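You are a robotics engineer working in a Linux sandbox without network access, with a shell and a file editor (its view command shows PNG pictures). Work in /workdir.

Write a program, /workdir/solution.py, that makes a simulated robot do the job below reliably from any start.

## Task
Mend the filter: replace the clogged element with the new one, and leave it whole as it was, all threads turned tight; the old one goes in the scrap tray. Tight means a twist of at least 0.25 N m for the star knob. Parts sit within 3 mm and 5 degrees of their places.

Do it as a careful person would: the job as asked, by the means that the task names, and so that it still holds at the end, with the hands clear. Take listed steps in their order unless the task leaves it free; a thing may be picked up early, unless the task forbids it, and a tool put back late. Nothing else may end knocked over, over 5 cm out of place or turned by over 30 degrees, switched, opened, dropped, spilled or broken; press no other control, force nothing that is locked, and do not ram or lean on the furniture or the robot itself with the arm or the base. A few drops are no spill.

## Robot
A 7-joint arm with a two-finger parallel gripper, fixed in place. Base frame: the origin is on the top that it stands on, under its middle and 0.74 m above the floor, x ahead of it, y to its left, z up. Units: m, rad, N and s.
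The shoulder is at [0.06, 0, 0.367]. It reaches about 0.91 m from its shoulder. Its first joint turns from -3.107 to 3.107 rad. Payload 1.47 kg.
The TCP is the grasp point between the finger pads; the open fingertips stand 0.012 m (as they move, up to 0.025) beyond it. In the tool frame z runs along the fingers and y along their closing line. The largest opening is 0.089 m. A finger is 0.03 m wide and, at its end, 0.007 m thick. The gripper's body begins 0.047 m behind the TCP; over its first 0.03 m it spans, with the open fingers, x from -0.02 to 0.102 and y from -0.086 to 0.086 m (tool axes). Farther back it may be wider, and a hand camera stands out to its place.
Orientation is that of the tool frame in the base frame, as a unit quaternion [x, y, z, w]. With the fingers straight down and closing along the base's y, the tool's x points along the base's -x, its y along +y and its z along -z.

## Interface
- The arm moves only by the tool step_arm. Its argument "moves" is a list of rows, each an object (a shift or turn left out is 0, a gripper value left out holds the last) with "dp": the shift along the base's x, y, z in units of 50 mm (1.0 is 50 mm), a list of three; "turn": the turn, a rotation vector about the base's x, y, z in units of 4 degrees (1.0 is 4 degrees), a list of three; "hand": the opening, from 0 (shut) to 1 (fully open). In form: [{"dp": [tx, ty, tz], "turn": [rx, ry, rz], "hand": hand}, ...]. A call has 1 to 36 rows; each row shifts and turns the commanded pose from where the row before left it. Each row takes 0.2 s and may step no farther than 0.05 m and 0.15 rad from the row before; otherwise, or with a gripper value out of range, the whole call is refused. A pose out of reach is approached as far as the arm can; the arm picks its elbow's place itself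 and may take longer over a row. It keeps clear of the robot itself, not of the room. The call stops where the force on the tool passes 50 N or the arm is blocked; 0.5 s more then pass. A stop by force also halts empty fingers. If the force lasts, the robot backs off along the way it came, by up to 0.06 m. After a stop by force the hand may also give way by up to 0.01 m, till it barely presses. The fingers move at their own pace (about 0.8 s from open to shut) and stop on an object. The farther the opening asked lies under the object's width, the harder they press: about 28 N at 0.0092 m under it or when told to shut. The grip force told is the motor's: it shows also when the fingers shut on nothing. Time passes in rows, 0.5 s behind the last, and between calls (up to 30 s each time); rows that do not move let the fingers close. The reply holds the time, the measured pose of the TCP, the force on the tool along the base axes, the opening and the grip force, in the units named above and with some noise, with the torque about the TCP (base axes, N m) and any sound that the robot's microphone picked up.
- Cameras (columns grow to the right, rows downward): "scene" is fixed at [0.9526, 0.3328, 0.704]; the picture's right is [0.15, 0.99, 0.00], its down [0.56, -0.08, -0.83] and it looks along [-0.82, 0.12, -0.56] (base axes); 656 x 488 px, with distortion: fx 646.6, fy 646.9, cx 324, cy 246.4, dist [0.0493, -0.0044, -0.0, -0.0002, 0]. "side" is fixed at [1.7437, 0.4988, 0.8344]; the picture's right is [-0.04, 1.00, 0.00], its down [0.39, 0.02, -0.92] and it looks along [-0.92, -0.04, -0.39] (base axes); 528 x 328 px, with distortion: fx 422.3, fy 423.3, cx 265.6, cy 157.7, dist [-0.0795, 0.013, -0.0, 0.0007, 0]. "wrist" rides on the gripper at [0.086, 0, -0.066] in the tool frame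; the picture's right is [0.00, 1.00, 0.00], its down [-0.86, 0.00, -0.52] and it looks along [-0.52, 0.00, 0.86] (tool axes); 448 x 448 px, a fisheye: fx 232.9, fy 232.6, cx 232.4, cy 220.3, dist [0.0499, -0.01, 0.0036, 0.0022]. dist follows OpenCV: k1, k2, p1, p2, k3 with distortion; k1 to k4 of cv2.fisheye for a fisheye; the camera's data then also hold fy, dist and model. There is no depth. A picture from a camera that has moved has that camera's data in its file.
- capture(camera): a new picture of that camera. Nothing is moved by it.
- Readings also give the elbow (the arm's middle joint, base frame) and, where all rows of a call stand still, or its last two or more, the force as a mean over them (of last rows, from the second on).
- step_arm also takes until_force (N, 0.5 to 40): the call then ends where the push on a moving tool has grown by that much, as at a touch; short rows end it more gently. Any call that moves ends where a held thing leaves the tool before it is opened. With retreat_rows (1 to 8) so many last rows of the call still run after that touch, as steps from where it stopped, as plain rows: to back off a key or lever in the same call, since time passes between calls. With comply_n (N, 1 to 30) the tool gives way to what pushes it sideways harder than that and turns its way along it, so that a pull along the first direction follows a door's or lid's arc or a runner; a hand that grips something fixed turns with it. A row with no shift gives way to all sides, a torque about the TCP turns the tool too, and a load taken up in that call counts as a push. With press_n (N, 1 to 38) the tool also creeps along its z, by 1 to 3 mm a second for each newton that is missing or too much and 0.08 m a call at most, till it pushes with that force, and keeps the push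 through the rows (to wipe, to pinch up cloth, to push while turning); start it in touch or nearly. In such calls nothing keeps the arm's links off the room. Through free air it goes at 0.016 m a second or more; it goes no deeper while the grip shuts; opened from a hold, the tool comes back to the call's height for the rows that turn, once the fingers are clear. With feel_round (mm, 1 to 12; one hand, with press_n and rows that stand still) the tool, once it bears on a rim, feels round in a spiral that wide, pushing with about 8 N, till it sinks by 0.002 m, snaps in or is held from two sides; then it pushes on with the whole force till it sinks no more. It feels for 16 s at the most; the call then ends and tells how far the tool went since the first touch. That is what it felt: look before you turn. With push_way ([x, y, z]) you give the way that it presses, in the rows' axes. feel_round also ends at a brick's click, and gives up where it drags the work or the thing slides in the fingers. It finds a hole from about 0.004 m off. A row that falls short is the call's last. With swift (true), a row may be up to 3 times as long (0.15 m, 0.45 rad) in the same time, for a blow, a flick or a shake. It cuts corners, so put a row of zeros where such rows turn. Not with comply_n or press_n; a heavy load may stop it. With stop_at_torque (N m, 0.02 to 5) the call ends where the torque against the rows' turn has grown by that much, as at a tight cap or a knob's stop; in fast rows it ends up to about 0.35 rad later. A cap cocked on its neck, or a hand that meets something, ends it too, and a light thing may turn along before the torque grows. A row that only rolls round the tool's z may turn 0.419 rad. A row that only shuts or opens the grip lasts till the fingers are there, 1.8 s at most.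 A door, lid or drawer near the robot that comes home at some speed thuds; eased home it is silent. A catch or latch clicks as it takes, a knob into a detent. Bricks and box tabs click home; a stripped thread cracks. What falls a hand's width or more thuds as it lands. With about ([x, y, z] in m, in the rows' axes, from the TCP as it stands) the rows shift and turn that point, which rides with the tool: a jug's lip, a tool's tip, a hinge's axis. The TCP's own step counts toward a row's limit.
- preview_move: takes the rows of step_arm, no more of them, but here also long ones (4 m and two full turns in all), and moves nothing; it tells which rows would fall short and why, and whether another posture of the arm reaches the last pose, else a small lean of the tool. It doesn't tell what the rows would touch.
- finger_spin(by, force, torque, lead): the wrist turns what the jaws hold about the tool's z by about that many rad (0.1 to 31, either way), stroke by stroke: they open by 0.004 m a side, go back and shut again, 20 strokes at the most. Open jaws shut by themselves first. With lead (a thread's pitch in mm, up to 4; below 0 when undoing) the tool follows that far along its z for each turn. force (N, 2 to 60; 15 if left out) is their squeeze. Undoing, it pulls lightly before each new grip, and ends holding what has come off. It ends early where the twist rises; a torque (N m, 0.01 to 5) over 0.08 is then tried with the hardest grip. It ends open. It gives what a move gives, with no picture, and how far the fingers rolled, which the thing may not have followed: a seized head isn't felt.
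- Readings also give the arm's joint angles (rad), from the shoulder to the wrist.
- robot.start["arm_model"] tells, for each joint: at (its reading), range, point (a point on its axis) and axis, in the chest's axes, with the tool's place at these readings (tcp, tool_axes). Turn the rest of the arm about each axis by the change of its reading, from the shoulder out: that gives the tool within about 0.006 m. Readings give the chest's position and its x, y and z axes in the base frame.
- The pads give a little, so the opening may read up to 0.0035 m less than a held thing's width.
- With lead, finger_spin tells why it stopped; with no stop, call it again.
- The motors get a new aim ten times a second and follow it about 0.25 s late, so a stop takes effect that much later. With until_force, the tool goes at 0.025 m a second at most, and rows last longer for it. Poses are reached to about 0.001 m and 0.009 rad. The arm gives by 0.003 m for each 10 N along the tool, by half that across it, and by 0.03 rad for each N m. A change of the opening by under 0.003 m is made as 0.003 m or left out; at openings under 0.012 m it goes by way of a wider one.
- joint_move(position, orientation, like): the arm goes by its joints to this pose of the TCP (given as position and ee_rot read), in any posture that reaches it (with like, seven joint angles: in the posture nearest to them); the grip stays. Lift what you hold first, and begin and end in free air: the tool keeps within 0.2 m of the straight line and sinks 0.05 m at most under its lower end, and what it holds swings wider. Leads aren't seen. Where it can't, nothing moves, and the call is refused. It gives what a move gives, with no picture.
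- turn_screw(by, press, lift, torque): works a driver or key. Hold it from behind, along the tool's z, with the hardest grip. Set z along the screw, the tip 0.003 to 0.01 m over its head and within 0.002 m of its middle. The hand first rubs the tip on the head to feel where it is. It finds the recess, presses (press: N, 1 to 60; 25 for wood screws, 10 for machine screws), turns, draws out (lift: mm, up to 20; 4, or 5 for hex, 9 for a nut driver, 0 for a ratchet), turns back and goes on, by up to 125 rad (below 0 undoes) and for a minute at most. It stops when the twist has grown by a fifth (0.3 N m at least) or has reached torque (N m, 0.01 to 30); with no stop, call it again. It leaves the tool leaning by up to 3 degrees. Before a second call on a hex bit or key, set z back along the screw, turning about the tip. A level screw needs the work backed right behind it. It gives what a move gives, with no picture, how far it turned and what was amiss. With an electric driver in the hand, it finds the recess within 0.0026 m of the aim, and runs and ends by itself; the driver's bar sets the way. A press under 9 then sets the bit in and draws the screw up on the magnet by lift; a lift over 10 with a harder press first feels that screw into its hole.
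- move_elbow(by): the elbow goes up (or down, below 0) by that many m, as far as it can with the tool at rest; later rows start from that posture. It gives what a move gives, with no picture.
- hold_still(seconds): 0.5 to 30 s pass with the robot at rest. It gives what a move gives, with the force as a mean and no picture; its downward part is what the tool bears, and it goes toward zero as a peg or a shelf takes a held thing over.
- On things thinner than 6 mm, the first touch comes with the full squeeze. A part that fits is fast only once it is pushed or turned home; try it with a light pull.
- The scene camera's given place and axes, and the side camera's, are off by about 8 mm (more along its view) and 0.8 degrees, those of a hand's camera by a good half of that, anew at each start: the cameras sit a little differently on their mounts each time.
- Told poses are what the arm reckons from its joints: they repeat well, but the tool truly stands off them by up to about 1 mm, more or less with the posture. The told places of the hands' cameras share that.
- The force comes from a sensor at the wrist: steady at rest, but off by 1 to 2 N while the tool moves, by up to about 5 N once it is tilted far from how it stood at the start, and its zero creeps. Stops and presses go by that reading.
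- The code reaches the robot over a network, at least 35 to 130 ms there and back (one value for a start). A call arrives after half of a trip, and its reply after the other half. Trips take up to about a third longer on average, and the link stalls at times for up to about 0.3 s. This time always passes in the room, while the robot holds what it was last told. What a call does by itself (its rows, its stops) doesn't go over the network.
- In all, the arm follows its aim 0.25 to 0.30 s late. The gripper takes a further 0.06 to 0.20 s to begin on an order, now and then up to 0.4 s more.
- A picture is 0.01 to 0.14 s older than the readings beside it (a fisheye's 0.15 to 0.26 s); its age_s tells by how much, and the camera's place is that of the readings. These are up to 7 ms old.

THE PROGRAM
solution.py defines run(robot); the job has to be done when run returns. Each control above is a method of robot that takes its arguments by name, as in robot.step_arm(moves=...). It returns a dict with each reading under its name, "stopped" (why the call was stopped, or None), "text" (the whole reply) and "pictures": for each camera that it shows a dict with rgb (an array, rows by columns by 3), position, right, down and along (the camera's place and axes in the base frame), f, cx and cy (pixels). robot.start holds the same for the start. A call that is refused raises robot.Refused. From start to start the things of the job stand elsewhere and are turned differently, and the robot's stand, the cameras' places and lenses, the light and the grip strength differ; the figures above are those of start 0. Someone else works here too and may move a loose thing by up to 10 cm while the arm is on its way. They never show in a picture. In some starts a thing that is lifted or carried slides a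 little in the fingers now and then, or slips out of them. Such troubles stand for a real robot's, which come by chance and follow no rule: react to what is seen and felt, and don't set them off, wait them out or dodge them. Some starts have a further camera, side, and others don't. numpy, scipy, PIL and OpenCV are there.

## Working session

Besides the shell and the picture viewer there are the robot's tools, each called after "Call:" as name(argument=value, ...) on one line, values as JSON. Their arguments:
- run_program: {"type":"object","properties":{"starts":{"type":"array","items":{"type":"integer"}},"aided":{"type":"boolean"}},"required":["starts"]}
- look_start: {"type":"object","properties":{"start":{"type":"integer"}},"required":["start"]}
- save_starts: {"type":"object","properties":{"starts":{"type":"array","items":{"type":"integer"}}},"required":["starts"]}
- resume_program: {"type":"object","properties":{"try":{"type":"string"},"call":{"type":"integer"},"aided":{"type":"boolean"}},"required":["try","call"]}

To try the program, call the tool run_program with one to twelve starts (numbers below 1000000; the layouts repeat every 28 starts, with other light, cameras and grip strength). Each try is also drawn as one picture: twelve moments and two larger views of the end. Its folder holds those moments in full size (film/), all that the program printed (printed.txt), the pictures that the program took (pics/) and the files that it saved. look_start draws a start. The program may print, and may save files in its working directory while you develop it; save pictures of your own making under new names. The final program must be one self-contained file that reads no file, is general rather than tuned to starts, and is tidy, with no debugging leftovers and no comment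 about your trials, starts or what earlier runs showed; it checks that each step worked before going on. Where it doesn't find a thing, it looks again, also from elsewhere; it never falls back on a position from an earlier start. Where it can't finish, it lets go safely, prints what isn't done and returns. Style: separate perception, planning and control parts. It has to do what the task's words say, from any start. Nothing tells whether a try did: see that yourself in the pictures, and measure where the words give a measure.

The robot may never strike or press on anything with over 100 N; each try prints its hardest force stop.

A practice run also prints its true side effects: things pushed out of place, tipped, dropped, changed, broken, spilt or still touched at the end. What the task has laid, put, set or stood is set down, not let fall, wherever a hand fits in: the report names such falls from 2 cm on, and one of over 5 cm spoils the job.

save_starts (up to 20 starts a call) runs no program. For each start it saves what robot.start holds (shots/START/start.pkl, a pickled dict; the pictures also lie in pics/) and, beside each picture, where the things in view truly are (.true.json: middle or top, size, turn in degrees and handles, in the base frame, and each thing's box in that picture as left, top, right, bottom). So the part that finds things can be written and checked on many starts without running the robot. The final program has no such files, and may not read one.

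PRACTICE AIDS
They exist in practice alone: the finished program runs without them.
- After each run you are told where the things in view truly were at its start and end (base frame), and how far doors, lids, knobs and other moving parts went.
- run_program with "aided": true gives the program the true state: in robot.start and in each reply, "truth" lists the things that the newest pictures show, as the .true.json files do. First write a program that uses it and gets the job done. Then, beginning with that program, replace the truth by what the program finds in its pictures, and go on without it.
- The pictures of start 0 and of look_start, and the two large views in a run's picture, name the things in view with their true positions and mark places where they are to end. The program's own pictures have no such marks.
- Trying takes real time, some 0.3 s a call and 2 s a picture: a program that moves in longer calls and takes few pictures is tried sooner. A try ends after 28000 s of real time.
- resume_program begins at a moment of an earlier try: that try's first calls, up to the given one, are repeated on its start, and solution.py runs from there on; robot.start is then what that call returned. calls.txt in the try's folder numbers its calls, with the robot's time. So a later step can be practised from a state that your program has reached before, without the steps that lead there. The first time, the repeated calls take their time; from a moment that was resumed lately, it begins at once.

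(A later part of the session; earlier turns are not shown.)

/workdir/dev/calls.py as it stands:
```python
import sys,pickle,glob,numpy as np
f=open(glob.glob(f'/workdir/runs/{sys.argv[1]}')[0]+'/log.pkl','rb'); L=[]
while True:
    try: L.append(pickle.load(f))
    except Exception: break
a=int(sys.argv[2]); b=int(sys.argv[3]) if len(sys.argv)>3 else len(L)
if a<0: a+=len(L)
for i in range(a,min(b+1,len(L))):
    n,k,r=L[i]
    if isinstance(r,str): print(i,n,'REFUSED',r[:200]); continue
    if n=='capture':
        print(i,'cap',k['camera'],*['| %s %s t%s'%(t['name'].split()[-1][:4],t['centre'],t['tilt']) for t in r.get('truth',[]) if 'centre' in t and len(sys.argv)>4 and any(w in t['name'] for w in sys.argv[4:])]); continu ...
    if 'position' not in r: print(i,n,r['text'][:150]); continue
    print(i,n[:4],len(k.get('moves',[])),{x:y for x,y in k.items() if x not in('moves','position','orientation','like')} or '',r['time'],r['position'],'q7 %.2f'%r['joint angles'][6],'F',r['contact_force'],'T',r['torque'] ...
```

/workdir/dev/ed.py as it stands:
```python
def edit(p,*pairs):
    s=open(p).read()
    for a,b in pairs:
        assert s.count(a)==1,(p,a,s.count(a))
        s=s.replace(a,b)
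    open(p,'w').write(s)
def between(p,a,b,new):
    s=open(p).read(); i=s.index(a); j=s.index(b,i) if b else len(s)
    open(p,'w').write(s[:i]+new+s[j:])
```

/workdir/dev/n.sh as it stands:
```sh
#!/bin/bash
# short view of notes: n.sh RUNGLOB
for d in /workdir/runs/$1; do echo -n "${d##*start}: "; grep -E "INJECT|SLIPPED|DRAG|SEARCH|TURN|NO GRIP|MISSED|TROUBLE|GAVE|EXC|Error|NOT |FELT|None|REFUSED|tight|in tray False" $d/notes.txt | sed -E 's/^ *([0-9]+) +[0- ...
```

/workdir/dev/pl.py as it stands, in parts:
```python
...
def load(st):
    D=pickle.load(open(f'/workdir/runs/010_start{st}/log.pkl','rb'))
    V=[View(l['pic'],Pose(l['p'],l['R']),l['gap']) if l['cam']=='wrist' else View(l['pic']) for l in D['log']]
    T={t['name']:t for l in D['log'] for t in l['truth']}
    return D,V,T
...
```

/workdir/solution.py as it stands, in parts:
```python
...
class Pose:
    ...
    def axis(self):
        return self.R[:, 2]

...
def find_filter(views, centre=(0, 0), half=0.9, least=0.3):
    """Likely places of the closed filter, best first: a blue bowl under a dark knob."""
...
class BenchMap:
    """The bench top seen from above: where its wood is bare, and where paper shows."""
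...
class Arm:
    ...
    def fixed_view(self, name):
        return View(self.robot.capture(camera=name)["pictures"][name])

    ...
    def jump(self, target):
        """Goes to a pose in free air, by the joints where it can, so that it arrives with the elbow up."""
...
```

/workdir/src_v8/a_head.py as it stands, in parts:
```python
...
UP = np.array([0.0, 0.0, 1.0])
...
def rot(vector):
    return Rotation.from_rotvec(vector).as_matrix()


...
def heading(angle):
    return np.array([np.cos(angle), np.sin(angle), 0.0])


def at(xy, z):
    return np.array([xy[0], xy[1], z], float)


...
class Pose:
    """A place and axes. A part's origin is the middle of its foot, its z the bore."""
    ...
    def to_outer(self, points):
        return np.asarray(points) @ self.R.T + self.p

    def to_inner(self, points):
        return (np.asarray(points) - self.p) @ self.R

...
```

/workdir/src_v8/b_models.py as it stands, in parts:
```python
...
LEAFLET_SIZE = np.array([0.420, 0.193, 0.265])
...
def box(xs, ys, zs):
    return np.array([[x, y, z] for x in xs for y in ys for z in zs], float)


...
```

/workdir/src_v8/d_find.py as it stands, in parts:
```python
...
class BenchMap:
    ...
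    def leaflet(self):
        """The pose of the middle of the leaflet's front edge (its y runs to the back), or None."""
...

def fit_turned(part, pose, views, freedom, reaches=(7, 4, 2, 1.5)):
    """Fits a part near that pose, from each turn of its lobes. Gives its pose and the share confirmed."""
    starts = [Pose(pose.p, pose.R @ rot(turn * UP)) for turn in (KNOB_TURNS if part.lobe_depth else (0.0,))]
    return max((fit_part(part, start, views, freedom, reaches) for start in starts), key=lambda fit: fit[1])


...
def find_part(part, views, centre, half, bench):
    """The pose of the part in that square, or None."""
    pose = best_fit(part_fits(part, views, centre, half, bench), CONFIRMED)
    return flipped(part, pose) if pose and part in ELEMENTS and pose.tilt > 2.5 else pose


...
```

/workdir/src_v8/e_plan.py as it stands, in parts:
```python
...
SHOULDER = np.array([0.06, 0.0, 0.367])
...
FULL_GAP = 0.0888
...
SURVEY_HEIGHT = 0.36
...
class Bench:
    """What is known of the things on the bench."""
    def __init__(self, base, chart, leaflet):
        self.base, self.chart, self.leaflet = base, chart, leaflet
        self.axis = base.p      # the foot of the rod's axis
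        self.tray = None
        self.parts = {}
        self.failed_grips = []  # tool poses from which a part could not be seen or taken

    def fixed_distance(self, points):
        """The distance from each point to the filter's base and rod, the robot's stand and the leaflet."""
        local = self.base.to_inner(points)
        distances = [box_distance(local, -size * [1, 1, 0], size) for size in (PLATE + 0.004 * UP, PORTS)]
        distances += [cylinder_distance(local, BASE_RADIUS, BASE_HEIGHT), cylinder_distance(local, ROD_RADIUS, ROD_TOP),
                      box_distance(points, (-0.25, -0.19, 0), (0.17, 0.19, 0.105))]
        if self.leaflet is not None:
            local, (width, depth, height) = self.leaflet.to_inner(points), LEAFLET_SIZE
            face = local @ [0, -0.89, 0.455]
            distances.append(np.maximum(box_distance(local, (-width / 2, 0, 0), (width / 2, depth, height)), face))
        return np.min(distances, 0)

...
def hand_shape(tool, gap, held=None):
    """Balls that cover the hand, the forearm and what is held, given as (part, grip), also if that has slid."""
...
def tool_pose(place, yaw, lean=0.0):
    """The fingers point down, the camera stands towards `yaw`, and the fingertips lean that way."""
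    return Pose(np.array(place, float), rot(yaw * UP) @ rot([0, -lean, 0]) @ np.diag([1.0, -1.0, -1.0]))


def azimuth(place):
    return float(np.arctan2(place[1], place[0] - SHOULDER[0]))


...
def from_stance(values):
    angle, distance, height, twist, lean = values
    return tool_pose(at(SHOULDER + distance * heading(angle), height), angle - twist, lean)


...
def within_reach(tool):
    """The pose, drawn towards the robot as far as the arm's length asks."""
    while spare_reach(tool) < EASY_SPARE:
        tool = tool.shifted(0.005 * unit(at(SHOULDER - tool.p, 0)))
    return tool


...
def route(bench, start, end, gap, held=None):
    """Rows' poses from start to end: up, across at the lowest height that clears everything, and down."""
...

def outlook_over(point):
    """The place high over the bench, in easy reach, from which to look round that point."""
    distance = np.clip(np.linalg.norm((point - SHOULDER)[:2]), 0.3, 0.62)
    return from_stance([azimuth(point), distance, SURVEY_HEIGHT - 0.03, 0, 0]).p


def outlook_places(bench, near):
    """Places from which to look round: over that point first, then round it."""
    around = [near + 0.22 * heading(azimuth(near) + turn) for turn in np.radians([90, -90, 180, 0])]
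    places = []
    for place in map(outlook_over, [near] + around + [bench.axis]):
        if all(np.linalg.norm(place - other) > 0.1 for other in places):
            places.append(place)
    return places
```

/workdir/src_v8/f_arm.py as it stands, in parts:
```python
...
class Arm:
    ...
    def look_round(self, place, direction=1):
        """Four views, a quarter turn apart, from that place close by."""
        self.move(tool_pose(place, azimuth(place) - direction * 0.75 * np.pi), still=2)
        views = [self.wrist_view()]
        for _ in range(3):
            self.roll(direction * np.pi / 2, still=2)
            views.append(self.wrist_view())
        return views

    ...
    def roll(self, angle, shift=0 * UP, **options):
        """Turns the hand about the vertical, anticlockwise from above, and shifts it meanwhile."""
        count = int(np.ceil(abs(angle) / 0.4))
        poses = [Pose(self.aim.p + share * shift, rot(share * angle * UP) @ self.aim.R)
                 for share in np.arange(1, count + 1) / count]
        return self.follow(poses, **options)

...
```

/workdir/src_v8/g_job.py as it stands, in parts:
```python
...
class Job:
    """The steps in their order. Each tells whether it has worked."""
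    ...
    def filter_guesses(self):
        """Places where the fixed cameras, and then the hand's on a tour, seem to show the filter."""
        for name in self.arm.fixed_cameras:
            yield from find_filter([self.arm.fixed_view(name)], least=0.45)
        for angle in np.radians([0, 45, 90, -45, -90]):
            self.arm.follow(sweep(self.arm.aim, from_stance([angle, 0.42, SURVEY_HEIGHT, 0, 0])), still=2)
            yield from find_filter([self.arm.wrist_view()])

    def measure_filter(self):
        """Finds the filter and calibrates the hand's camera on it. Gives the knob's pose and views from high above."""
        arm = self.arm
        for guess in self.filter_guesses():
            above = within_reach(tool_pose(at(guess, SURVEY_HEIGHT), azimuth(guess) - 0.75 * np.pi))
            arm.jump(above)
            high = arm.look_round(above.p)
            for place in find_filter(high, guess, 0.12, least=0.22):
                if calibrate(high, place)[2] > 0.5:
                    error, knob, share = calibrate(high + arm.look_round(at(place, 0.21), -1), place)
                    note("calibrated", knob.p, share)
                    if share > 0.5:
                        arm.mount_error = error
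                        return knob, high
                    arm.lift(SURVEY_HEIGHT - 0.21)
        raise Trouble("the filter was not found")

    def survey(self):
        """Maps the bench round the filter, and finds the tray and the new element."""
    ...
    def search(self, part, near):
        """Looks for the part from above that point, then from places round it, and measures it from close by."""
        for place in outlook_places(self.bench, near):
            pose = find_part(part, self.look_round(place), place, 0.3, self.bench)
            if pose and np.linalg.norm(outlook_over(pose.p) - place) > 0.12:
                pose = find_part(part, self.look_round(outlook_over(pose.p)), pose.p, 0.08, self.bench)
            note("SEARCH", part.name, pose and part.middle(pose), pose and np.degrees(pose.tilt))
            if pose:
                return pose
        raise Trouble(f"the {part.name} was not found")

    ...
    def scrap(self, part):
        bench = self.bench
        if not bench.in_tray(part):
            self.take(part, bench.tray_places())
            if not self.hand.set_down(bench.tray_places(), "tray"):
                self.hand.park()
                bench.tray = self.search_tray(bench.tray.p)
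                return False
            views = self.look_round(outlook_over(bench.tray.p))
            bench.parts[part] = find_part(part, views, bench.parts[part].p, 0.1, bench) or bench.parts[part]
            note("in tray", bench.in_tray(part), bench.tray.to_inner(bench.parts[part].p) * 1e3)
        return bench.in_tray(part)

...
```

Call:
run_program(starts=[400,401,402,403,404,405,406,407], aided=true)

```text
start 400: the program ran to its end; ended at 798 s after 385 calls; force stops 0; side effects: cf old was dropped, not set down; cf bowl was dropped, not set down; picture: runs/052_start400/film.png
truly, at the start (base frame, m): new element middle [0.604, 0.392, 0.04], turned 20.0 degrees; filter bowl middle [0.438, 0.41, 0.092], turned 45.0 degrees; star knob middle [0.438, 0.41, 0.156], turned 45.0 degrees; scrap tray top [0.269, 0.269, 0.004], turned 45.0 degrees; coolant filter leaflet middle [0.171, 0.511, 0.133], turned 53.0 degrees; scrap tray middle [0.269, 0.269, 0.018], turned 45.0 degrees
truly, at the end (base frame, m): new element middle [0.438, 0.41, 0.08], turned 180.0 degrees; filter bowl middle [0.439, 0.411, 0.092], turned 36.0 degrees; star knob middle [0.438, 0.41, 0.156], turned -31.0 degrees; clogged element middle [0.269, 0.27, 0.044], turned 50.0 degrees; scrap tray top [0.269, 0.269, 0.004], turned 45.0 degrees; coolant filter leaflet middle [0.171, 0.511, 0.133], turned 53.0 degrees; scrap tray middle [0.269, 0.269, 0.018], turned 45.0 degrees
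The star knob bears a twist of 0.41 N m.
The filter is mended.

start 401: the program ran to its end; ended at 712 s after 346 calls; force stops 0; side effects: cf old was dropped, not set down; picture: runs/052_start401/film.png
truly, at the start (base frame, m): new element middle [0.278, -0.73, 0.04], turned -46.0 degrees; filter bowl middle [0.23, -0.6, 0.092], turned -90.0 degrees; star knob middle [0.23, -0.6, 0.156], turned -90.0 degrees; scrap tray top [0.25, -0.38, 0.004], turned -90.0 degrees; scrap tray middle [0.25, -0.38, 0.018], turned -90.0 degrees
truly, at the end (base frame, m): new element middle [0.23, -0.6, 0.08], turned 120.0 degrees; filter bowl middle [0.231, -0.601, 0.092], turned -89.0 degrees; star knob middle [0.23, -0.6, 0.156], turned -122.0 degrees; clogged element middle [0.235, -0.379, 0.026], turned 25.0 degrees; scrap tray top [0.25, -0.38, 0.004], turned -90.0 degrees; coolant filter leaflet middle [0.513, -0.667, 0.133], turned -95.0 degrees; scrap tray middle [0.25, -0.38, 0.018], turned -90.0 degrees
The star knob bears a twist of 0.49 N m.
The filter is mended.

start 402: the program ran to its end; ended at 735 s after 360 calls; force stops 0; side effects: cf old was dropped, not set down; picture: runs/052_start402/film.png
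truly, at the start (base frame, m): new element middle [0.266, 0.686, 0.04], turned -111.0 degrees; filter bowl middle [0.191, 0.516, 0.092], turned 45.0 degrees; star knob middle [0.191, 0.516, 0.156], turned 45.0 degrees; scrap tray top [0.021, 0.375, 0.004], turned 45.0 degrees; scrap tray middle [0.021, 0.375, 0.018], turned 45.0 degrees; coolant filter leaflet middle [0.066, 0.705, 0.133], turned 45.0 degrees
truly, at the end (base frame, m): new element middle [0.191, 0.517, 0.08], turned -124.0 degrees; filter bowl middle [0.191, 0.517, 0.092], turned 45.0 degrees; star knob middle [0.191, 0.516, 0.156], turned 146.0 degrees; clogged element middle [0.027, 0.373, 0.044], turned 94.0 degrees; scrap tray top [0.021, 0.375, 0.004], turned 45.0 degrees; coolant filter leaflet middle [0.066, 0.705, 0.133], turned 45.0 degrees; scrap tray middle [0.021, 0.375, 0.018], turned 45.0 degrees
The star knob bears a twist of 0.52 N m.
The filter is mended.

start 403: the program ran to its end; ended at 596 s after 264 calls; force stops 3, the hardest at 76 N; side effects: cf knob on the floor; picture: runs/052_start403/film.png
truly, at the start (base frame, m): new element middle [0.262, 0.316, 0.04], turned 114.0 degrees; filter bowl middle [0.23, 0.45, 0.092], turned -90.0 degrees; star knob middle [0.23, 0.45, 0.156], turned -90.0 degrees; scrap tray top [0.25, 0.67, 0.004], turned -90.0 degrees
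truly, at the end (base frame, m): new element middle [0.262, 0.316, 0.04], turned 114.0 degrees; filter bowl middle [0.23, 0.45, 0.092], turned -90.0 degrees; star knob middle [-0.507, 0.671, -0.728], turned 25.0 degrees; scrap tray top [0.25, 0.67, 0.004], turned -90.0 degrees; coolant filter leaflet middle [0.472, 0.56, 0.133], turned -88.0 degrees; scrap tray middle [0.25, 0.67, 0.018], turned -90.0 degrees
Stopped, since the star knob was not found. Not done: unscrew the star knob; take the bowl off; take the brass cap off; put the clogged element in the scrap tray; fit the new element; fit the brass cap; fit the bowl; screw the star knob on tight.

start 404: the program ran to its end; ended at 690 s after 341 calls; force stops 0; side effects: none; picture: runs/052_start404/film.png
truly, at the start (base frame, m): new element middle [0.71, -0.259, 0.04], turned 87.0 degrees; filter bowl middle [0.587, -0.262, 0.092], turned -45.0 degrees; star knob middle [0.587, -0.262, 0.156], turned -45.0 degrees; scrap tray top [0.445, -0.092, 0.004], turned -45.0 degrees; scrap tray middle [0.445, -0.092, 0.018], turned -45.0 degrees
truly, at the end (base frame, m): new element middle [0.587, -0.262, 0.08], turned 81.0 degrees; filter bowl middle [0.587, -0.262, 0.092], turned -45.0 degrees; star knob middle [0.587, -0.262, 0.156], turned -74.0 degrees; clogged element middle [0.447, -0.092, 0.044], turned -92.0 degrees; scrap tray top [0.445, -0.091, 0.004], turned -45.0 degrees; coolant filter leaflet middle [0.806, -0.108, 0.133], turned -36.0 degrees; scrap tray middle [0.445, -0.091, 0.018], turned -45.0 degrees
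The star knob bears a twist of 0.48 N m.
The filter is mended.

start 405: the program ran to its end; ended at 623 s after 306 calls; force stops 0; side effects: none; picture: runs/052_start405/film.png
truly, at the start (base frame, m): new element middle [0.049, 0.653, 0.04], turned -52.0 degrees; filter bowl middle [0.127, 0.509, 0.092], turned -135.0 degrees; star knob middle [0.127, 0.509, 0.156], turned -135.0 degrees; scrap tray top [0.297, 0.65, 0.004], turned -135.0 degrees
truly, at the end (base frame, m): new element middle [0.127, 0.509, 0.08], turned -58.0 degrees; filter bowl middle [0.127, 0.508, 0.092], turned -42.0 degrees; star knob middle [0.127, 0.509, 0.156], turned -176.0 degrees; clogged element middle [0.295, 0.65, 0.044], turned -148.0 degrees; scrap tray top [0.297, 0.65, 0.004], turned -135.0 degrees; coolant filter leaflet middle [0.386, 0.409, 0.133], turned -142.0 degrees; scrap tray middle [0.297, 0.65, 0.018], turned -135.0 degrees
The star knob bears a twist of 0.59 N m.
The filter is mended.

start 406: the program ran to its end; ended at 695 s after 340 calls; force stops 1, the hardest at 55 N; side effects: none; picture: runs/052_start406/film.png
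truly, at the start (base frame, m): new element middle [0.148, 0.671, 0.04], turned -166.0 degrees; filter bowl middle [0.27, 0.55, 0.092], turned 90.0 degrees; star knob middle [0.27, 0.55, 0.156], turned 90.0 degrees; scrap tray top [0.25, 0.33, 0.004], turned 90.0 degrees; coolant filter leaflet middle [-0.095, 0.558, 0.133], turned 95.0 degrees
truly, at the end (base frame, m): new element middle [0.27, 0.55, 0.08], turned 113.0 degrees; filter bowl middle [0.27, 0.55, 0.092], turned 175.0 degrees; star knob middle [0.27, 0.55, 0.156], turned 111.0 degrees; clogged element middle [0.249, 0.332, 0.044], turned 76.0 degrees; scrap tray top [0.25, 0.33, 0.004], turned 90.0 degrees; scrap tray middle [0.25, 0.33, 0.018], turned 90.0 degrees; coolant filter leaflet middle [-0.095, 0.558, 0.133], turned 95.0 degrees
The star knob bears a twist of 0.48 N m.
The filter is mended.

start 407: the program ran to its end; ended at 815 s after 388 calls; force stops 0; side effects: none; picture: runs/052_start407/film.png
truly, at the start (base frame, m): new element middle [0.119, -0.455, 0.04], turned -152.0 degrees; filter bowl middle [0.23, -0.6, 0.092], turned -90.0 degrees; star knob middle [0.23, -0.6, 0.156], turned -90.0 degrees; scrap tray top [0.25, -0.38, 0.004], turned -90.0 degrees
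truly, at the end (base frame, m): new element middle [0.231, -0.6, 0.08], turned -148.0 degrees; filter bowl middle [0.23, -0.6, 0.092], turned -90.0 degrees; star knob middle [0.23, -0.6, 0.156], turned 57.0 degrees; clogged element middle [0.25, -0.378, 0.044], turned -78.0 degrees; scrap tray top [0.249, -0.375, 0.004], turned -89.0 degrees; scrap tray middle [0.249, -0.375, 0.018], turned -89.0 degrees; coolant filter leaflet middle [0.57, -0.572, 0.133], turned -78.0 degrees
The star knob bears a twist of 0.50 N m.
The filter is mended.
```

```bash
cd /workdir; dev/n.sh '052_start40[36]' 80; for s in 403 406; do python3 dev/calls.py 052_start$s 1 2000 | grep -E "force on|passed|force " | grep -v "push on" | cut -c1-230; done
```

```text
403: 74 INJECT knob travel 1 22|77 SLIPPED knob [0.2132 0.4523 0.2403]|88 SEARCH knob None None|110 SEARCH knob None None|121 SEARCH knob None None|132 SEARCH knob None None|143 SEARCH knob None None|143 TROUBLE the knob was not found|154 SEARCH knob None None|165 SEARCH knob None None|176 SEARCH knob None None|187 SEARCH knob None None|198 SEARCH knob None None|198 TROUBLE the knob was not found|209 SEARCH knob None None|220 SEARCH knob None None|242 SEARCH knob None None|252 SEARCH knob None None|263 SEARCH knob None None|263 TROUBLE the knob was not found|263 GAVE UP the knob was not found|
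406: 105 INJECT clogged draw 28 30|108 SLIPPED clogged [0.2699 0.5485 0.1542]|119 SEARCH clogged t0|148 INJECT new travel 8 11|151 SLIPPED new [0.2709 0.5497 0.2944]|162 SEARCH new t116|163 TURN new [63.78 0] [18.36 14.44] r0.66 pinch 0.052 w 0.044|183 SEARCH new t0|225 INJECT bowl travel 5 11|228 SLIPPED bowl [0.3564 0.5065 0.3140]|239 SEARCH bowl t91|240 TURN bowl [91.22 0] [75.26 -35] r0.61 pinch 0.080 w 0.058|261 SEARCH bowl t0|272 FELT [-0.13 -1.79 -0.53] stopped in row 3: it sank and bears again, or is he|333 tight True None|
23 step 5 {'until_force': 5} 35.1 [0.2314, 0.4501, 0.1736] q7 -2.11 F [0.0, -3.2, 0.3] T 0.01 0.0384 28.0 stopped in row 3: the force on the tool chang
29 step 5 {'until_force': 5} 45.3 [0.2311, 0.4501, 0.1749] q7 -2.12 F [2.5, 0.6, -0.6] T 0.0 0.0384 27.7 stopped in row 3: the force on the tool chang
35 step 5 {'until_force': 5} 55.4 [0.2309, 0.4498, 0.1757] q7 -2.11 F [2.9, 0.6, -1.2] T -0.01 0.0384 28.0 stopped in row 3: the force on the tool chang
41 step 5 {'until_force': 5} 65.5 [0.2308, 0.4497, 0.1765] q7 -2.10 F [1.2, -1.1, -0.5] T 0.05 0.0384 27.9 stopped in row 3: the force on the tool chang
47 step 5 {'until_force': 5} 75.9 [0.2307, 0.4498, 0.1773] q7 -2.11 F [0.7, -1.1, -0.6] T 0.05 0.0387 27.8 stopped in row 3: the force on the tool chang
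53 step 5 {'until_force': 5} 86.5 [0.2303, 0.4498, 0.1788] q7 -2.10 F [0.7, -1.2, -0.5] T 0.05 0.0384 27.9 stopped in row 3: the force on the tool chang
59 step 5 {'until_force': 5} 96.4 [0.2306, 0.4498, 0.1789] q7 -2.09 F [1.1, -1.4, -0.4] T 0.05 0.0387 28.0 stopped in row 3: the force on the tool chang
65 step 5 {'until_force': 5} 106.9 [0.2307, 0.4498, 0.1795] q7 -2.09 F [0.8, -1.2, -0.3] T 0.04 0.0387 28.3 stopped in row 3: the force on the tool chang
237 step 6  533.0 [0.6694, 0.0654, 0.329] q7 1.94 F [-0.9, -0.2, 0.9] T 0.01 0.0888 0.0 stopped in row 3: the force on the tool passe
239 step 6  534.0 [0.6678, 0.0602, 0.3301] q7 1.71 F [-0.8, -0.2, 0.4] T -0.02 0.0855 0.1 stopped in row 3: the force on the tool passe
241 step 6  535.5 [0.6572, 0.0359, 0.3214] q7 0.66 F [-1.2, -3.4, -1.4] T 0.03 0.0855 0.0 stopped in row 5: the force on the tool passe
23 step 5 {'until_force': 5} 35.5 [0.2704, 0.5497, 0.1733] q7 -1.91 F [0.8, 0.2, -0.2] T 0.04 0.0383 27.1 stopped in row 3: the force on the tool chang
29 step 5 {'until_force': 5} 46.5 [0.2705, 0.5497, 0.1753] q7 -1.91 F [-1.1, -2.1, -1.5] T -0.03 0.0383 27.7 stopped in row 4: the force on the tool chang
35 step 5 {'until_force': 5} 57.8 [0.2704, 0.5496, 0.1756] q7 -1.90 F [-1.0, -1.3, -0.1] T -0.03 0.0383 27.5 stopped in row 3: the force on the tool chang
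41 step 5 {'until_force': 5} 69.1 [0.2708, 0.5497, 0.1765] q7 -1.91 F [-0.4, -0.5, -0.9] T 0.02 0.0383 27.0 stopped in row 4: the force on the tool chang
47 step 5 {'until_force': 5} 79.9 [0.2706, 0.5497, 0.1774] q7 -1.91 F [-0.5, -1.7, -0.4] T 0.01 0.0383 28.1 stopped in row 4: the force on the tool chang
53 step 5 {'until_force': 5} 90.8 [0.2708, 0.5498, 0.1783] q7 -1.90 F [0.8, -1.0, -0.7] T -0.02 0.0383 28.2 stopped in row 3: the force on the tool chang
59 step 5 {'until_force': 5} 101.7 [0.2709, 0.5499, 0.1793] q7 -1.90 F [0.1, -0.6, -0.6] T 0.01 0.0383 27.8 stopped in row 3: the force on the tool chang
65 step 5 {'until_force': 5} 112.6 [0.2705, 0.5497, 0.1801] q7 -1.90 F [-0.9, -1.4, -1.6] T 0.03 0.0383 27.7 stopped in row 4: the force on the tool chang
77 step 17 {'until_force': 3.0} 136.9 [0.1301, 0.5504, 0.0292] q7 -0.70 F [-0.5, 0.0, 0.0] T -0.01 0.0383 27.8 stopped in row 13: the force on the tool chan
88 step 17 {'until_force': 3.0} 166.9 [0.4111, 0.4714, 0.0859] q7 0.09 F [-0.5, -0.4, -1.6] T 0.0 0.0581 27.7 stopped in row 13: the force on the tool chan
99 step 16 {'until_force': 3.0} 189.5 [0.1004, 0.4418, 0.0317] q7 0.30 F [-0.2, -0.4, -0.2] T -0.02 0.0197 28.1 stopped in row 10: the force on the tool chan
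106 step 1  204.9 [0.2699, 0.5485, 0.1542] q7 0.13 F [-0.7, -0.4, -0.2] T 0.05 0.0076 27.9 stopped in row 1: the force on the tool passe
128 step 16 {'until_force': 3.0} 253.7 [0.2487, 0.3316, 0.0834] q7 0.08 F [-0.1, -0.3, -0.5] T -0.02 0.0424 27.6 stopped in row 4: the force on the tool chang
171 step 16 {'until_force': 3.0} 339.0 [0.1666, 0.4969, 0.0605] q7 -0.29 F [-0.2, -0.5, 0.0] T 0.03 0.0424 27.7 stopped in row 8: the force on the tool chang
194 step 17 {'until_force': 4} 392.7 [0.2703, 0.5502, 0.1117] q7 0.03 F [-0.2, -0.3, 0.3] T -0.01 0.0429 27.8 stopped in row 14: the force on the tool chan
199 step 11 {'until_force': 3} 402.1 [0.2705, 0.5498, 0.1447] q7 0.04 F [-0.5, -0.4, 0.2] T -0.01 0.0149 0.0 stopped in row 9: the force on the tool chang
211 step 17 {'until_force': 4} 422.2 [0.2708, 0.55, 0.1526] q7 0.04 F [-0.6, -0.1, -0.2] T -0.01 0.0197 28.4 stopped in row 11: the force on the tool chan
216 step 11 {'until_force': 3} 430.5 [0.2701, 0.5497, 0.1637] q7 0.04 F [-0.8, -0.6, 0.2] T -0.02 0.0149 0.0 stopped in row 9: the force on the tool chang
249 step 16 {'until_force': 3.0} 496.9 [0.4074, 0.4658, 0.0835] q7 1.10 F [-0.1, -0.1, -0.3] T -0.03 0.0575 27.0 stopped in row 11: the force on the tool chan
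271 step 29 {'until_force': 4} 543.3 [0.2707, 0.55, 0.1357] q7 0.20 F [-0.5, -0.2, -2.0] T -0.02 0.0575 28.1 stopped in row 29: the force on the tool chan
274 step 9 {'until_force': 4} 555.0 [0.27, 0.5482, 0.1253] q7 0.19 F [-0.4, 0.2, -0.2] T -0.02 0.0572 27.4 stopped in row 6: the force on the tool chang
279 step 11 {'until_force': 3} 563.3 [0.2701, 0.55, 0.1686] q7 0.19 F [-0.8, -0.9, 0.4] T -0.02 0.0149 0.1 stopped in row 9: the force on the tool chang
291 step 25 {'until_force': 2.5} 585.8 [0.27, 0.5496, 0.1806] q7 -1.74 F [-1.3, 0.6, 0.1] T -0.01 0.0383 27.7 stopped in row 14: the force on the tool chan
293 step 5 {'until_force': 5} 590.0 [0.2704, 0.5495, 0.1796] q7 2.10 F [-0.8, -0.4, -0.9] T 0.02 0.0383 27.5 stopped in row 3: the force on the tool chang
338 step 11 {'until_force': 3} 693.2 [0.2704, 0.5493, 0.1933] q7 0.17 F [-0.7, -0.5, 0.4] T -0.02 0.0149 0.1 stopped in row 10: the force on the tool chan
```

```bash
cd /workdir
cat > /tmp/w.py <<'E'
import sys; sys.argv=['x']
exec(open('/workdir/dev/dr.py').read())
ims=[];out=[]
for n in range(207,235):
    base,lf,tr,points,room=pickle.load(open(glob.glob(f'/tmp/bn_04?_start{n}.pkl')[0],'rb')); base,lf=Pose(*base),Pose(*lf)
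    ways=np.vstack([base.R.T[:2],-base.R.T[:2]]); w=ways[(ways@lf.R[:,1]).argmax()]
    solid=room>0.02; d=(points[solid]-base.p)@w+room[solid]
    out.append('%d:%.0f° %.2f/%.2f lf%.2f r%.2f'%(n%28,np.degrees(np.arctan2(w[1],w[0])),d.max(),np.percentile(d,99),((lf.to_outer(box((-.21,.21),(.193,),(0,)))-base.p)@w).max(),base.p@w+d.max()))
    im=np.dstack([(room>0)*120+solid*80]*3).astype(np.uint8); im[np.abs((points-base.p)@w-d.max())<0.006]=(0,0,255); im[np.linalg.norm(points[...,:2],axis=-1)<0.03]=(0,255,0); im[117:124,117:124]=(255,100,0)
    ims.append(cv2.resize(im,(150,150),interpolation=cv2.INTER_AREA))
print('\n'.join(' | '.join(out[i:i+4]) for i in range(0,28,4)))
cv2.imwrite('/workdir/v.png',np.vstack([np.hstack(ims[i:i+7]) for i in range(0,28,7)]))
E
python3 /tmp/w.py
```

```text
11:-0° 0.52/0.52 lf0.35 r0.75 | 12:44° 0.51/0.47 lf0.40 r0.76 | 13:-46° 0.52/0.51 lf0.37 r0.24 | 14:180° 0.52/0.51 lf0.48 r0.24
15:-0° 0.52/0.52 lf0.48 r0.75 | 16:-134° 0.52/0.48 lf0.33 r0.36 | 17:44° 0.52/0.49 lf0.48 r0.71 | 18:46° 0.52/0.50 lf0.39 r0.74
19:-0° 0.52/0.52 lf0.44 r0.75 | 20:44° 0.51/0.47 lf0.39 r0.75 | 21:90° 0.52/0.52 lf0.48 r0.75 | 22:-0° 0.52/0.52 lf0.48 r0.74
23:134° 0.53/0.52 lf0.42 r0.77 | 24:44° 0.52/0.51 lf0.44 r0.76 | 25:44° 0.52/0.51 lf0.44 r0.70 | 26:136° 0.51/0.51 lf0.49 r0.48
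27:134° 0.51/0.48 lf0.44 r0.60 | 0:134° 0.52/0.51 lf0.44 r0.71 | 1:-0° 0.52/0.51 lf0.50 r0.75 | 2:-0° 0.52/0.52 lf0.50 r0.70
3:90° 0.52/0.52 lf0.49 r0.59 | 4:-0° 0.52/0.52 lf0.36 r0.75 | 5:46° 0.52/0.51 lf0.42 r0.64 | 6:134° 0.51/0.47 lf0.44 r0.70
7:44° 0.52/0.51 lf0.38 r0.71 | 8:134° 0.52/0.52 lf0.39 r0.51 | 9:-0° 0.52/0.52 lf0.40 r0.75 | 10:134° 0.49/0.46 lf0.32 r0.73
```

View /workdir/v.png

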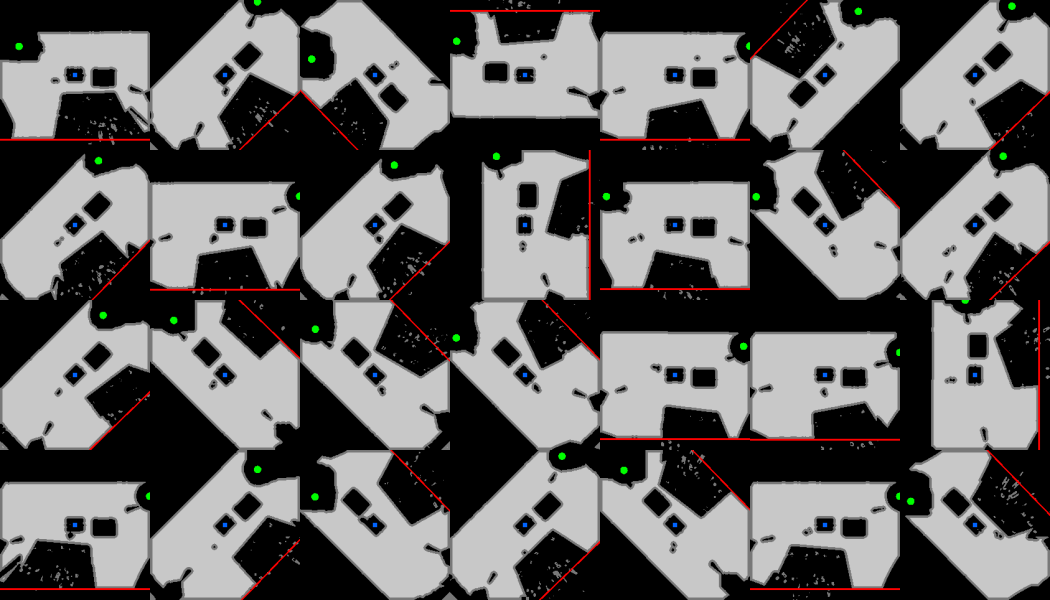

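```bash
cd /workdir && python3 - <<'E'
exec(open('dev/ed.py').read())
edit('src/d_find.py',
("""def fit_turned(""","""def find_wall(chart, base, leaflet):
    \"\"\"The pose of the bench's edge behind the leaflet, where the wall rises; its x runs into the wall.\"\"\"
    R = max((base.R @ rot(turn * UP) for turn in np.arange(4) * np.pi / 2), key=lambda R: R[:, 0] @ leaflet.R[:, 1])
    way, solid = R[:, 0], chart.room > 0.02
    behind_leaflet = leaflet.to_outer(LEAFLET_SIZE * [0, 1, 0]) @ way
    return Pose(way * (chart.points[solid] @ way + chart.room[solid]).max(initial=behind_leaflet), R)


def fit_turned("""))
edit('src/e_plan.py',
("""        self.base, self.chart, self.leaflet = base, chart, leaflet
""","""        self.base, self.chart, self.leaflet = base, chart, leaflet
        self.wall = leaflet and find_wall(chart, base, leaflet)
"""),
('''    def fixed_distance(self, points):
        """The distance from each point to the filter's base and rod, the robot's stand and the leaflet."""''',
'''    def wall_distance(self, points):
        return np.full(points.shape[:-1], np.inf) if self.wall is None else -self.wall.to_inner(points)[..., 0]

    def fixed_distance(self, points):
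        """The distance from each point to the filter's base and rod, the robot's stand, the wall and the leaflet."""'''),
("(0.17, 0.19, 0.105))]","(0.17, 0.19, 0.105)), self.wall_distance(points)]"),
("""    for place in map(outlook_over, [near] + around + [bench.axis]):
        if all(""","""    for point in [near] + around + [bench.axis]:
        place = outlook_over(bench, point)
        if all("""))
between('src/e_plan.py',"def outlook_over(","def outlook_places(",'''def outlook_over(bench, point):
    """The place high over the bench, in easy reach and clear of the wall, from which to look round that point."""
    distance = np.clip(np.linalg.norm((point - SHOULDER)[:2]), 0.3, 0.62)
    places = [at(SHOULDER + distance * heading(angle), SURVEY_HEIGHT - 0.03)
              for angle in np.linspace(azimuth(point), azimuth(bench.axis), 30)]
    return next((place for place in places if bench.wall_distance(place) > 0.14), places[-1])


''')
edit('src/g_job.py',
("""            if pose and np.linalg.norm(outlook_over(pose.p) - place) > 0.12:
                pose = find_part(part, self.look_round(outlook_over(pose.p)), pose.p, 0.08, self.bench)
""","""            if pose and np.linalg.norm((nearer := outlook_over(self.bench, pose.p)) - place) > 0.12:
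                pose = find_part(part, self.look_round(nearer), pose.p, 0.08, self.bench)
"""),
("outlook_over(bench.tray.p)","outlook_over(bench, bench.tray.p)"))
edit('src/f_arm.py',
('''from that place close by."""''','''from that place close by; fewer if the hand is stopped."""'''),
("""        for _ in range(3):
            self.roll(direction""","""        while len(views) < 4 and not self.stopped:
            self.roll(direction"""))
edit('dev/mc2.py',("outlook_over(pose.p)","outlook_over(b,pose.p)"))
E
grep -n "outlook_over" src/*.py | cut -c1-120; python3 dev/build.py
OMP_NUM_THREADS=1 OPENBLAS_NUM_THREADS=1 python3 dev/mc2.py 2 | cut -c1-200
cat > /tmp/o.py <<'E'
import sys; sys.argv=['x']
exec(open('/workdir/dev/dr.py').read())
rng=np.random.default_rng(0); n=bad=0; least=9; rs=[]
for s in range(207,235):
    base,lf,tr,points,room=pickle.load(open(glob.glob(f'/tmp/bn_04?_start{s}.pkl')[0],'rb')); b=Bench(Pose(*base),type('C',(),dict(points=points,room=room)),Pose(*lf)); b.tray=Pose(*tr)
    cur=tool_pose(at(b.axis,0.25),azimuth(b.axis))
    for _ in range(6):
        near=b.axis+rng.uniform(0,0.5)*heading(rng.uniform(0,6.28))
        for p in outlook_places(b,near):
            t=tool_pose(p,azimuth(p)-0.75*np.pi); n+=1
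            least=min(least,min((b.wall_distance((sh:=hand_shape(tool_pose(p,y),FULL_GAP))[:,:3])-sh[:,3]).min() for y in np.arange(12)*0.5236))
            try: route(b,cur,t,FULL_GAP); cur=tool_pose(p,azimuth(p)+0.75*np.pi)
            except Trouble: bad+=1
print(n,'outlooks; no route',bad,'least room to the wall %.3f'%least)
E
OMP_NUM_THREADS=1 python3 /tmp/o.py
```

```text
src/e_plan.py:382:def outlook_over(bench, point):
src/e_plan.py:395:        place = outlook_over(bench, point)
src/g_job.py:395:            if pose and np.linalg.norm((nearer := outlook_over(self.bench, pose.p)) - place) > 0.12:
src/g_job.py:431:            views = self.look_round(outlook_over(bench, bench.tray.p))
1757 lines
24 32 r0.892/a0/room199/finds no r0.885/a22/room161/finds no r0.885/a337/room238/finds no
3 of 652
720 outlooks; no route 0 least room to the wall 0.030
```

```bash
cd /workdir && cat > /tmp/s.py <<'E'
import sys; sys.argv=['x']
exec(open('/workdir/dev/dr.py').read())
out=[]
for s in range(207,235):
    base,lf,tr,points,room=pickle.load(open(glob.glob(f'/tmp/bn_04?_start{s}.pkl')[0],'rb')); b=Bench(Pose(*base),type('C',(),dict(points=points,room=room)),Pose(*lf))
    p=np.array(pickle.load(open(f'shots/{s%28}/start.pkl','rb'))['position'])
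    out.append((s%28,np.degrees(azimuth(p)),np.linalg.norm((p-SHOULDER)[:2]),p[2],np.degrees(azimuth(b.axis)-azimuth(p)),np.linalg.norm((b.axis-p)[:2]),b.wall_distance(p),min(b.wall_distance(from_stance([np.radians(a),.42,.36,0,0]).p) for a in (0,45,90,-45,-90))))
X=np.array(out)
for i,n in enumerate('start azimuth,start r,start z,filter az - start az,distance to filter,start to wall,old tour to wall'.split(',')): print(n,np.percentile(X[:,i+1],[0,25,50,75,100]).round(2))
E
python3 /tmp/s.py
```

```text
start azimuth [-117.62  -48.19   13.36   36.69  125.86]
start r [0.3  0.34 0.37 0.44 0.57]
start z [0.34 0.37 0.39 0.41 0.44]
filter az - start az [-52.7  -33.89  -4.39  31.65  49.99]
distance to filter [0.13 0.25 0.33 0.4  0.44]
start to wall [0.23 0.38 0.5  0.69 0.93]
old tour to wall [-0.22  0.24  0.27  0.3   0.51]
```

```bash
cd /workdir && python3 - <<'E'
exec(open('dev/ed.py').read())
between('src/g_job.py',"        for name in self.arm.fixed_cameras:","    def measure_filter",'''        arm, home = self.arm, self.arm.aim.p
        for name in arm.fixed_cameras:
            yield from find_filter([arm.fixed_view(name)], least=0.45)
        views = self.look_from(home)
        yield from find_filter(views)
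        for place in tour_places(BenchMap(views, home), home):
            yield from find_filter(self.look_from(place))

    def look_from(self, place):
        """Views from that place, while the bench is not yet known."""
        above = within_reach(tool_pose(place, azimuth(place) - 0.75 * np.pi))
        self.arm.jump(above)
        return self.arm.look_round(above.p)

''')
edit('src/g_job.py',
("""            above = within_reach(tool_pose(at(guess, SURVEY_HEIGHT), azimuth(guess) - 0.75 * np.pi))
            arm.jump(above)
            high = arm.look_round(above.p)
""","""            high = self.look_from(at(guess, SURVEY_HEIGHT))
"""),
('"""Views from that place, while the bench is not yet known."""','"""Views from that place high over the bench, while that is not yet mapped."""'))
edit('src/e_plan.py',
("def outlook_over(",'''def tour_places(chart, home):
    """Places in easy reach, on either side of that one, with bare bench all round below them."""
    places = chart.points[chart.room > 0.12]
    places = places[np.abs(np.linalg.norm((places - SHOULDER)[:, :2], axis=1) - 0.46) < 0.16]
    aims = [SHOULDER + 0.46 * heading(azimuth(home) + turn) for turn in (0.7, -0.7) if len(places)]
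    return [at(places[np.linalg.norm(places - aim, axis=1).argmin()], SURVEY_HEIGHT) for aim in aims]


def outlook_over('''))
E
python3 dev/build.py dev; cat >> solution.py <<'E'

def _do(job):
    job.arm.fixed_cameras = []
    print('guesses', [g[:2].round(2).tolist() for g in job.filter_guesses()], 'stopped', job.arm.stopped)
    job.survey(); print('axis', job.bench.axis.round(3), 'wall %.2f' % job.bench.wall_distance(job.bench.axis))
    for near in (job.bench.axis + 0.5 * job.bench.wall.R[:, 0] + s * job.bench.wall.R[:, 1] for s in (-0.4, 0.4)):
        n = len(job.look_round(outlook_over(job.bench, near))); print('look', n, '%.2f' % job.bench.wall_distance(job.arm.pose.p), end='; ')
Job.do = _do
E
```

```text
1833 lines
```

Call:
run_program(starts=[403,405,406,408], aided=true)

```text
start 403: the program ran to its end; ended at 107 s after 75 calls; force stops 0; side effects: none; picture: runs/053_start403/film.png
truly, at the start (base frame, m): new element middle [0.262, 0.316, 0.04], turned 114.0 degrees; filter bowl middle [0.23, 0.45, 0.092], turned -90.0 degrees; star knob middle [0.23, 0.45, 0.156], turned -90.0 degrees; scrap tray top [0.25, 0.67, 0.004], turned -90.0 degrees
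truly, at the end (base frame, m): new element middle [0.262, 0.316, 0.04], turned 114.0 degrees; filter bowl middle [0.23, 0.45, 0.092], turned -90.0 degrees; star knob middle [0.23, 0.45, 0.156], turned -90.0 degrees; scrap tray top [0.25, 0.67, 0.004], turned -90.0 degrees; coolant filter leaflet middle [0.472, 0.56, 0.133], turned -88.0 degrees
guesses [[0.22, 0.45], [-0.88, 0.43], [-0.83, 0.43], [0.23, 0.45], [-0.9, 0.39], [-0.84, 0.39], [0.24, 0.45]] stopped None
axis [0.23  0.451 0.   ] wall 0.51
look 4 0.15; look 4 0.30; The filter is mended.

start 405: the program ran to its end; ended at 2 s after 3 calls; force stops 0; side effects: none; picture: runs/053_start405/film.png
truly, at the start (base frame, m): new element middle [0.049, 0.653, 0.04], turned -52.0 degrees; filter bowl middle [0.127, 0.509, 0.092], turned -135.0 degrees; star knob middle [0.127, 0.509, 0.156], turned -135.0 degrees; scrap tray top [0.297, 0.65, 0.004], turned -135.0 degrees
truly, at the end (base frame, m): new element middle [0.049, 0.653, 0.04], turned -52.0 degrees; filter bowl middle [0.127, 0.509, 0.092], turned -135.0 degrees; star knob middle [0.127, 0.509, 0.156], turned -135.0 degrees; scrap tray top [0.297, 0.65, 0.004], turned -135.0 degrees
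Stopped, since the arm was stopped: stopped in row 3: the arm was blocked (arm near the robot's body); the commanded pose is now the measured one. Not done: unscrew the star knob; take the bowl off; take the brass cap off; put the clogged element in the scrap tray; fit the new element; fit the brass cap; fit the bowl; screw the star knob on tight.

start 406: the program ran to its end; ended at 107 s after 76 calls; force stops 0; side effects: none; picture: runs/053_start406/film.png
truly, at the start (base frame, m): new element middle [0.148, 0.671, 0.04], turned -166.0 degrees; filter bowl middle [0.27, 0.55, 0.092], turned 90.0 degrees; star knob middle [0.27, 0.55, 0.156], turned 90.0 degrees; scrap tray top [0.25, 0.33, 0.004], turned 90.0 degrees; coolant filter leaflet middle [-0.095, 0.558, 0.133], turned 95.0 degrees
truly, at the end (base frame, m): new element middle [0.148, 0.671, 0.04], turned -166.0 degrees; filter bowl middle [0.27, 0.55, 0.092], turned 90.0 degrees; star knob middle [0.27, 0.55, 0.156], turned 90.0 degrees; scrap tray top [0.25, 0.33, 0.004], turned 90.0 degrees; coolant filter leaflet middle [-0.095, 0.558, 0.133], turned 95.0 degrees
guesses [[0.21, 0.52], [0.27, 0.54], [0.28, 0.55], [0.28, 0.5], [0.27, 0.55], [0.28, 0.5]] stopped None
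axis [0.269 0.549 0.   ] wall 0.53
look 4 0.15; look 4 0.15; The filter is mended.

start 408: the program ran to its end; ended at 115 s after 75 calls; force stops 0; side effects: none; picture: runs/053_start408/film.png
truly, at the start (base frame, m): new element middle [0.308, -0.161, 0.04], turned -175.0 degrees; filter bowl middle [0.509, -0.269, 0.092], turned 135.0 degrees; star knob middle [0.509, -0.269, 0.156], turned 135.0 degrees; scrap tray top [0.651, -0.438, 0.004], turned 135.0 degrees; coolant filter leaflet middle [0.319, -0.399, 0.133], turned 137.0 degrees
truly, at the end (base frame, m): new element middle [0.308, -0.161, 0.04], turned -175.0 degrees; filter bowl middle [0.509, -0.269, 0.092], turned 135.0 degrees; star knob middle [0.509, -0.269, 0.156], turned 135.0 degrees; scrap tray top [0.651, -0.438, 0.004], turned 135.0 degrees; coolant filter leaflet middle [0.319, -0.399, 0.133], turned 137.0 degrees
guesses [[0.5, -0.27], [0.51, -0.26], [0.5, -0.27], [0.44, -0.27]] stopped None
axis [ 0.509 -0.27   0.   ] wall 0.51
look 4 0.15; look 4 0.14; The filter is mended.
```

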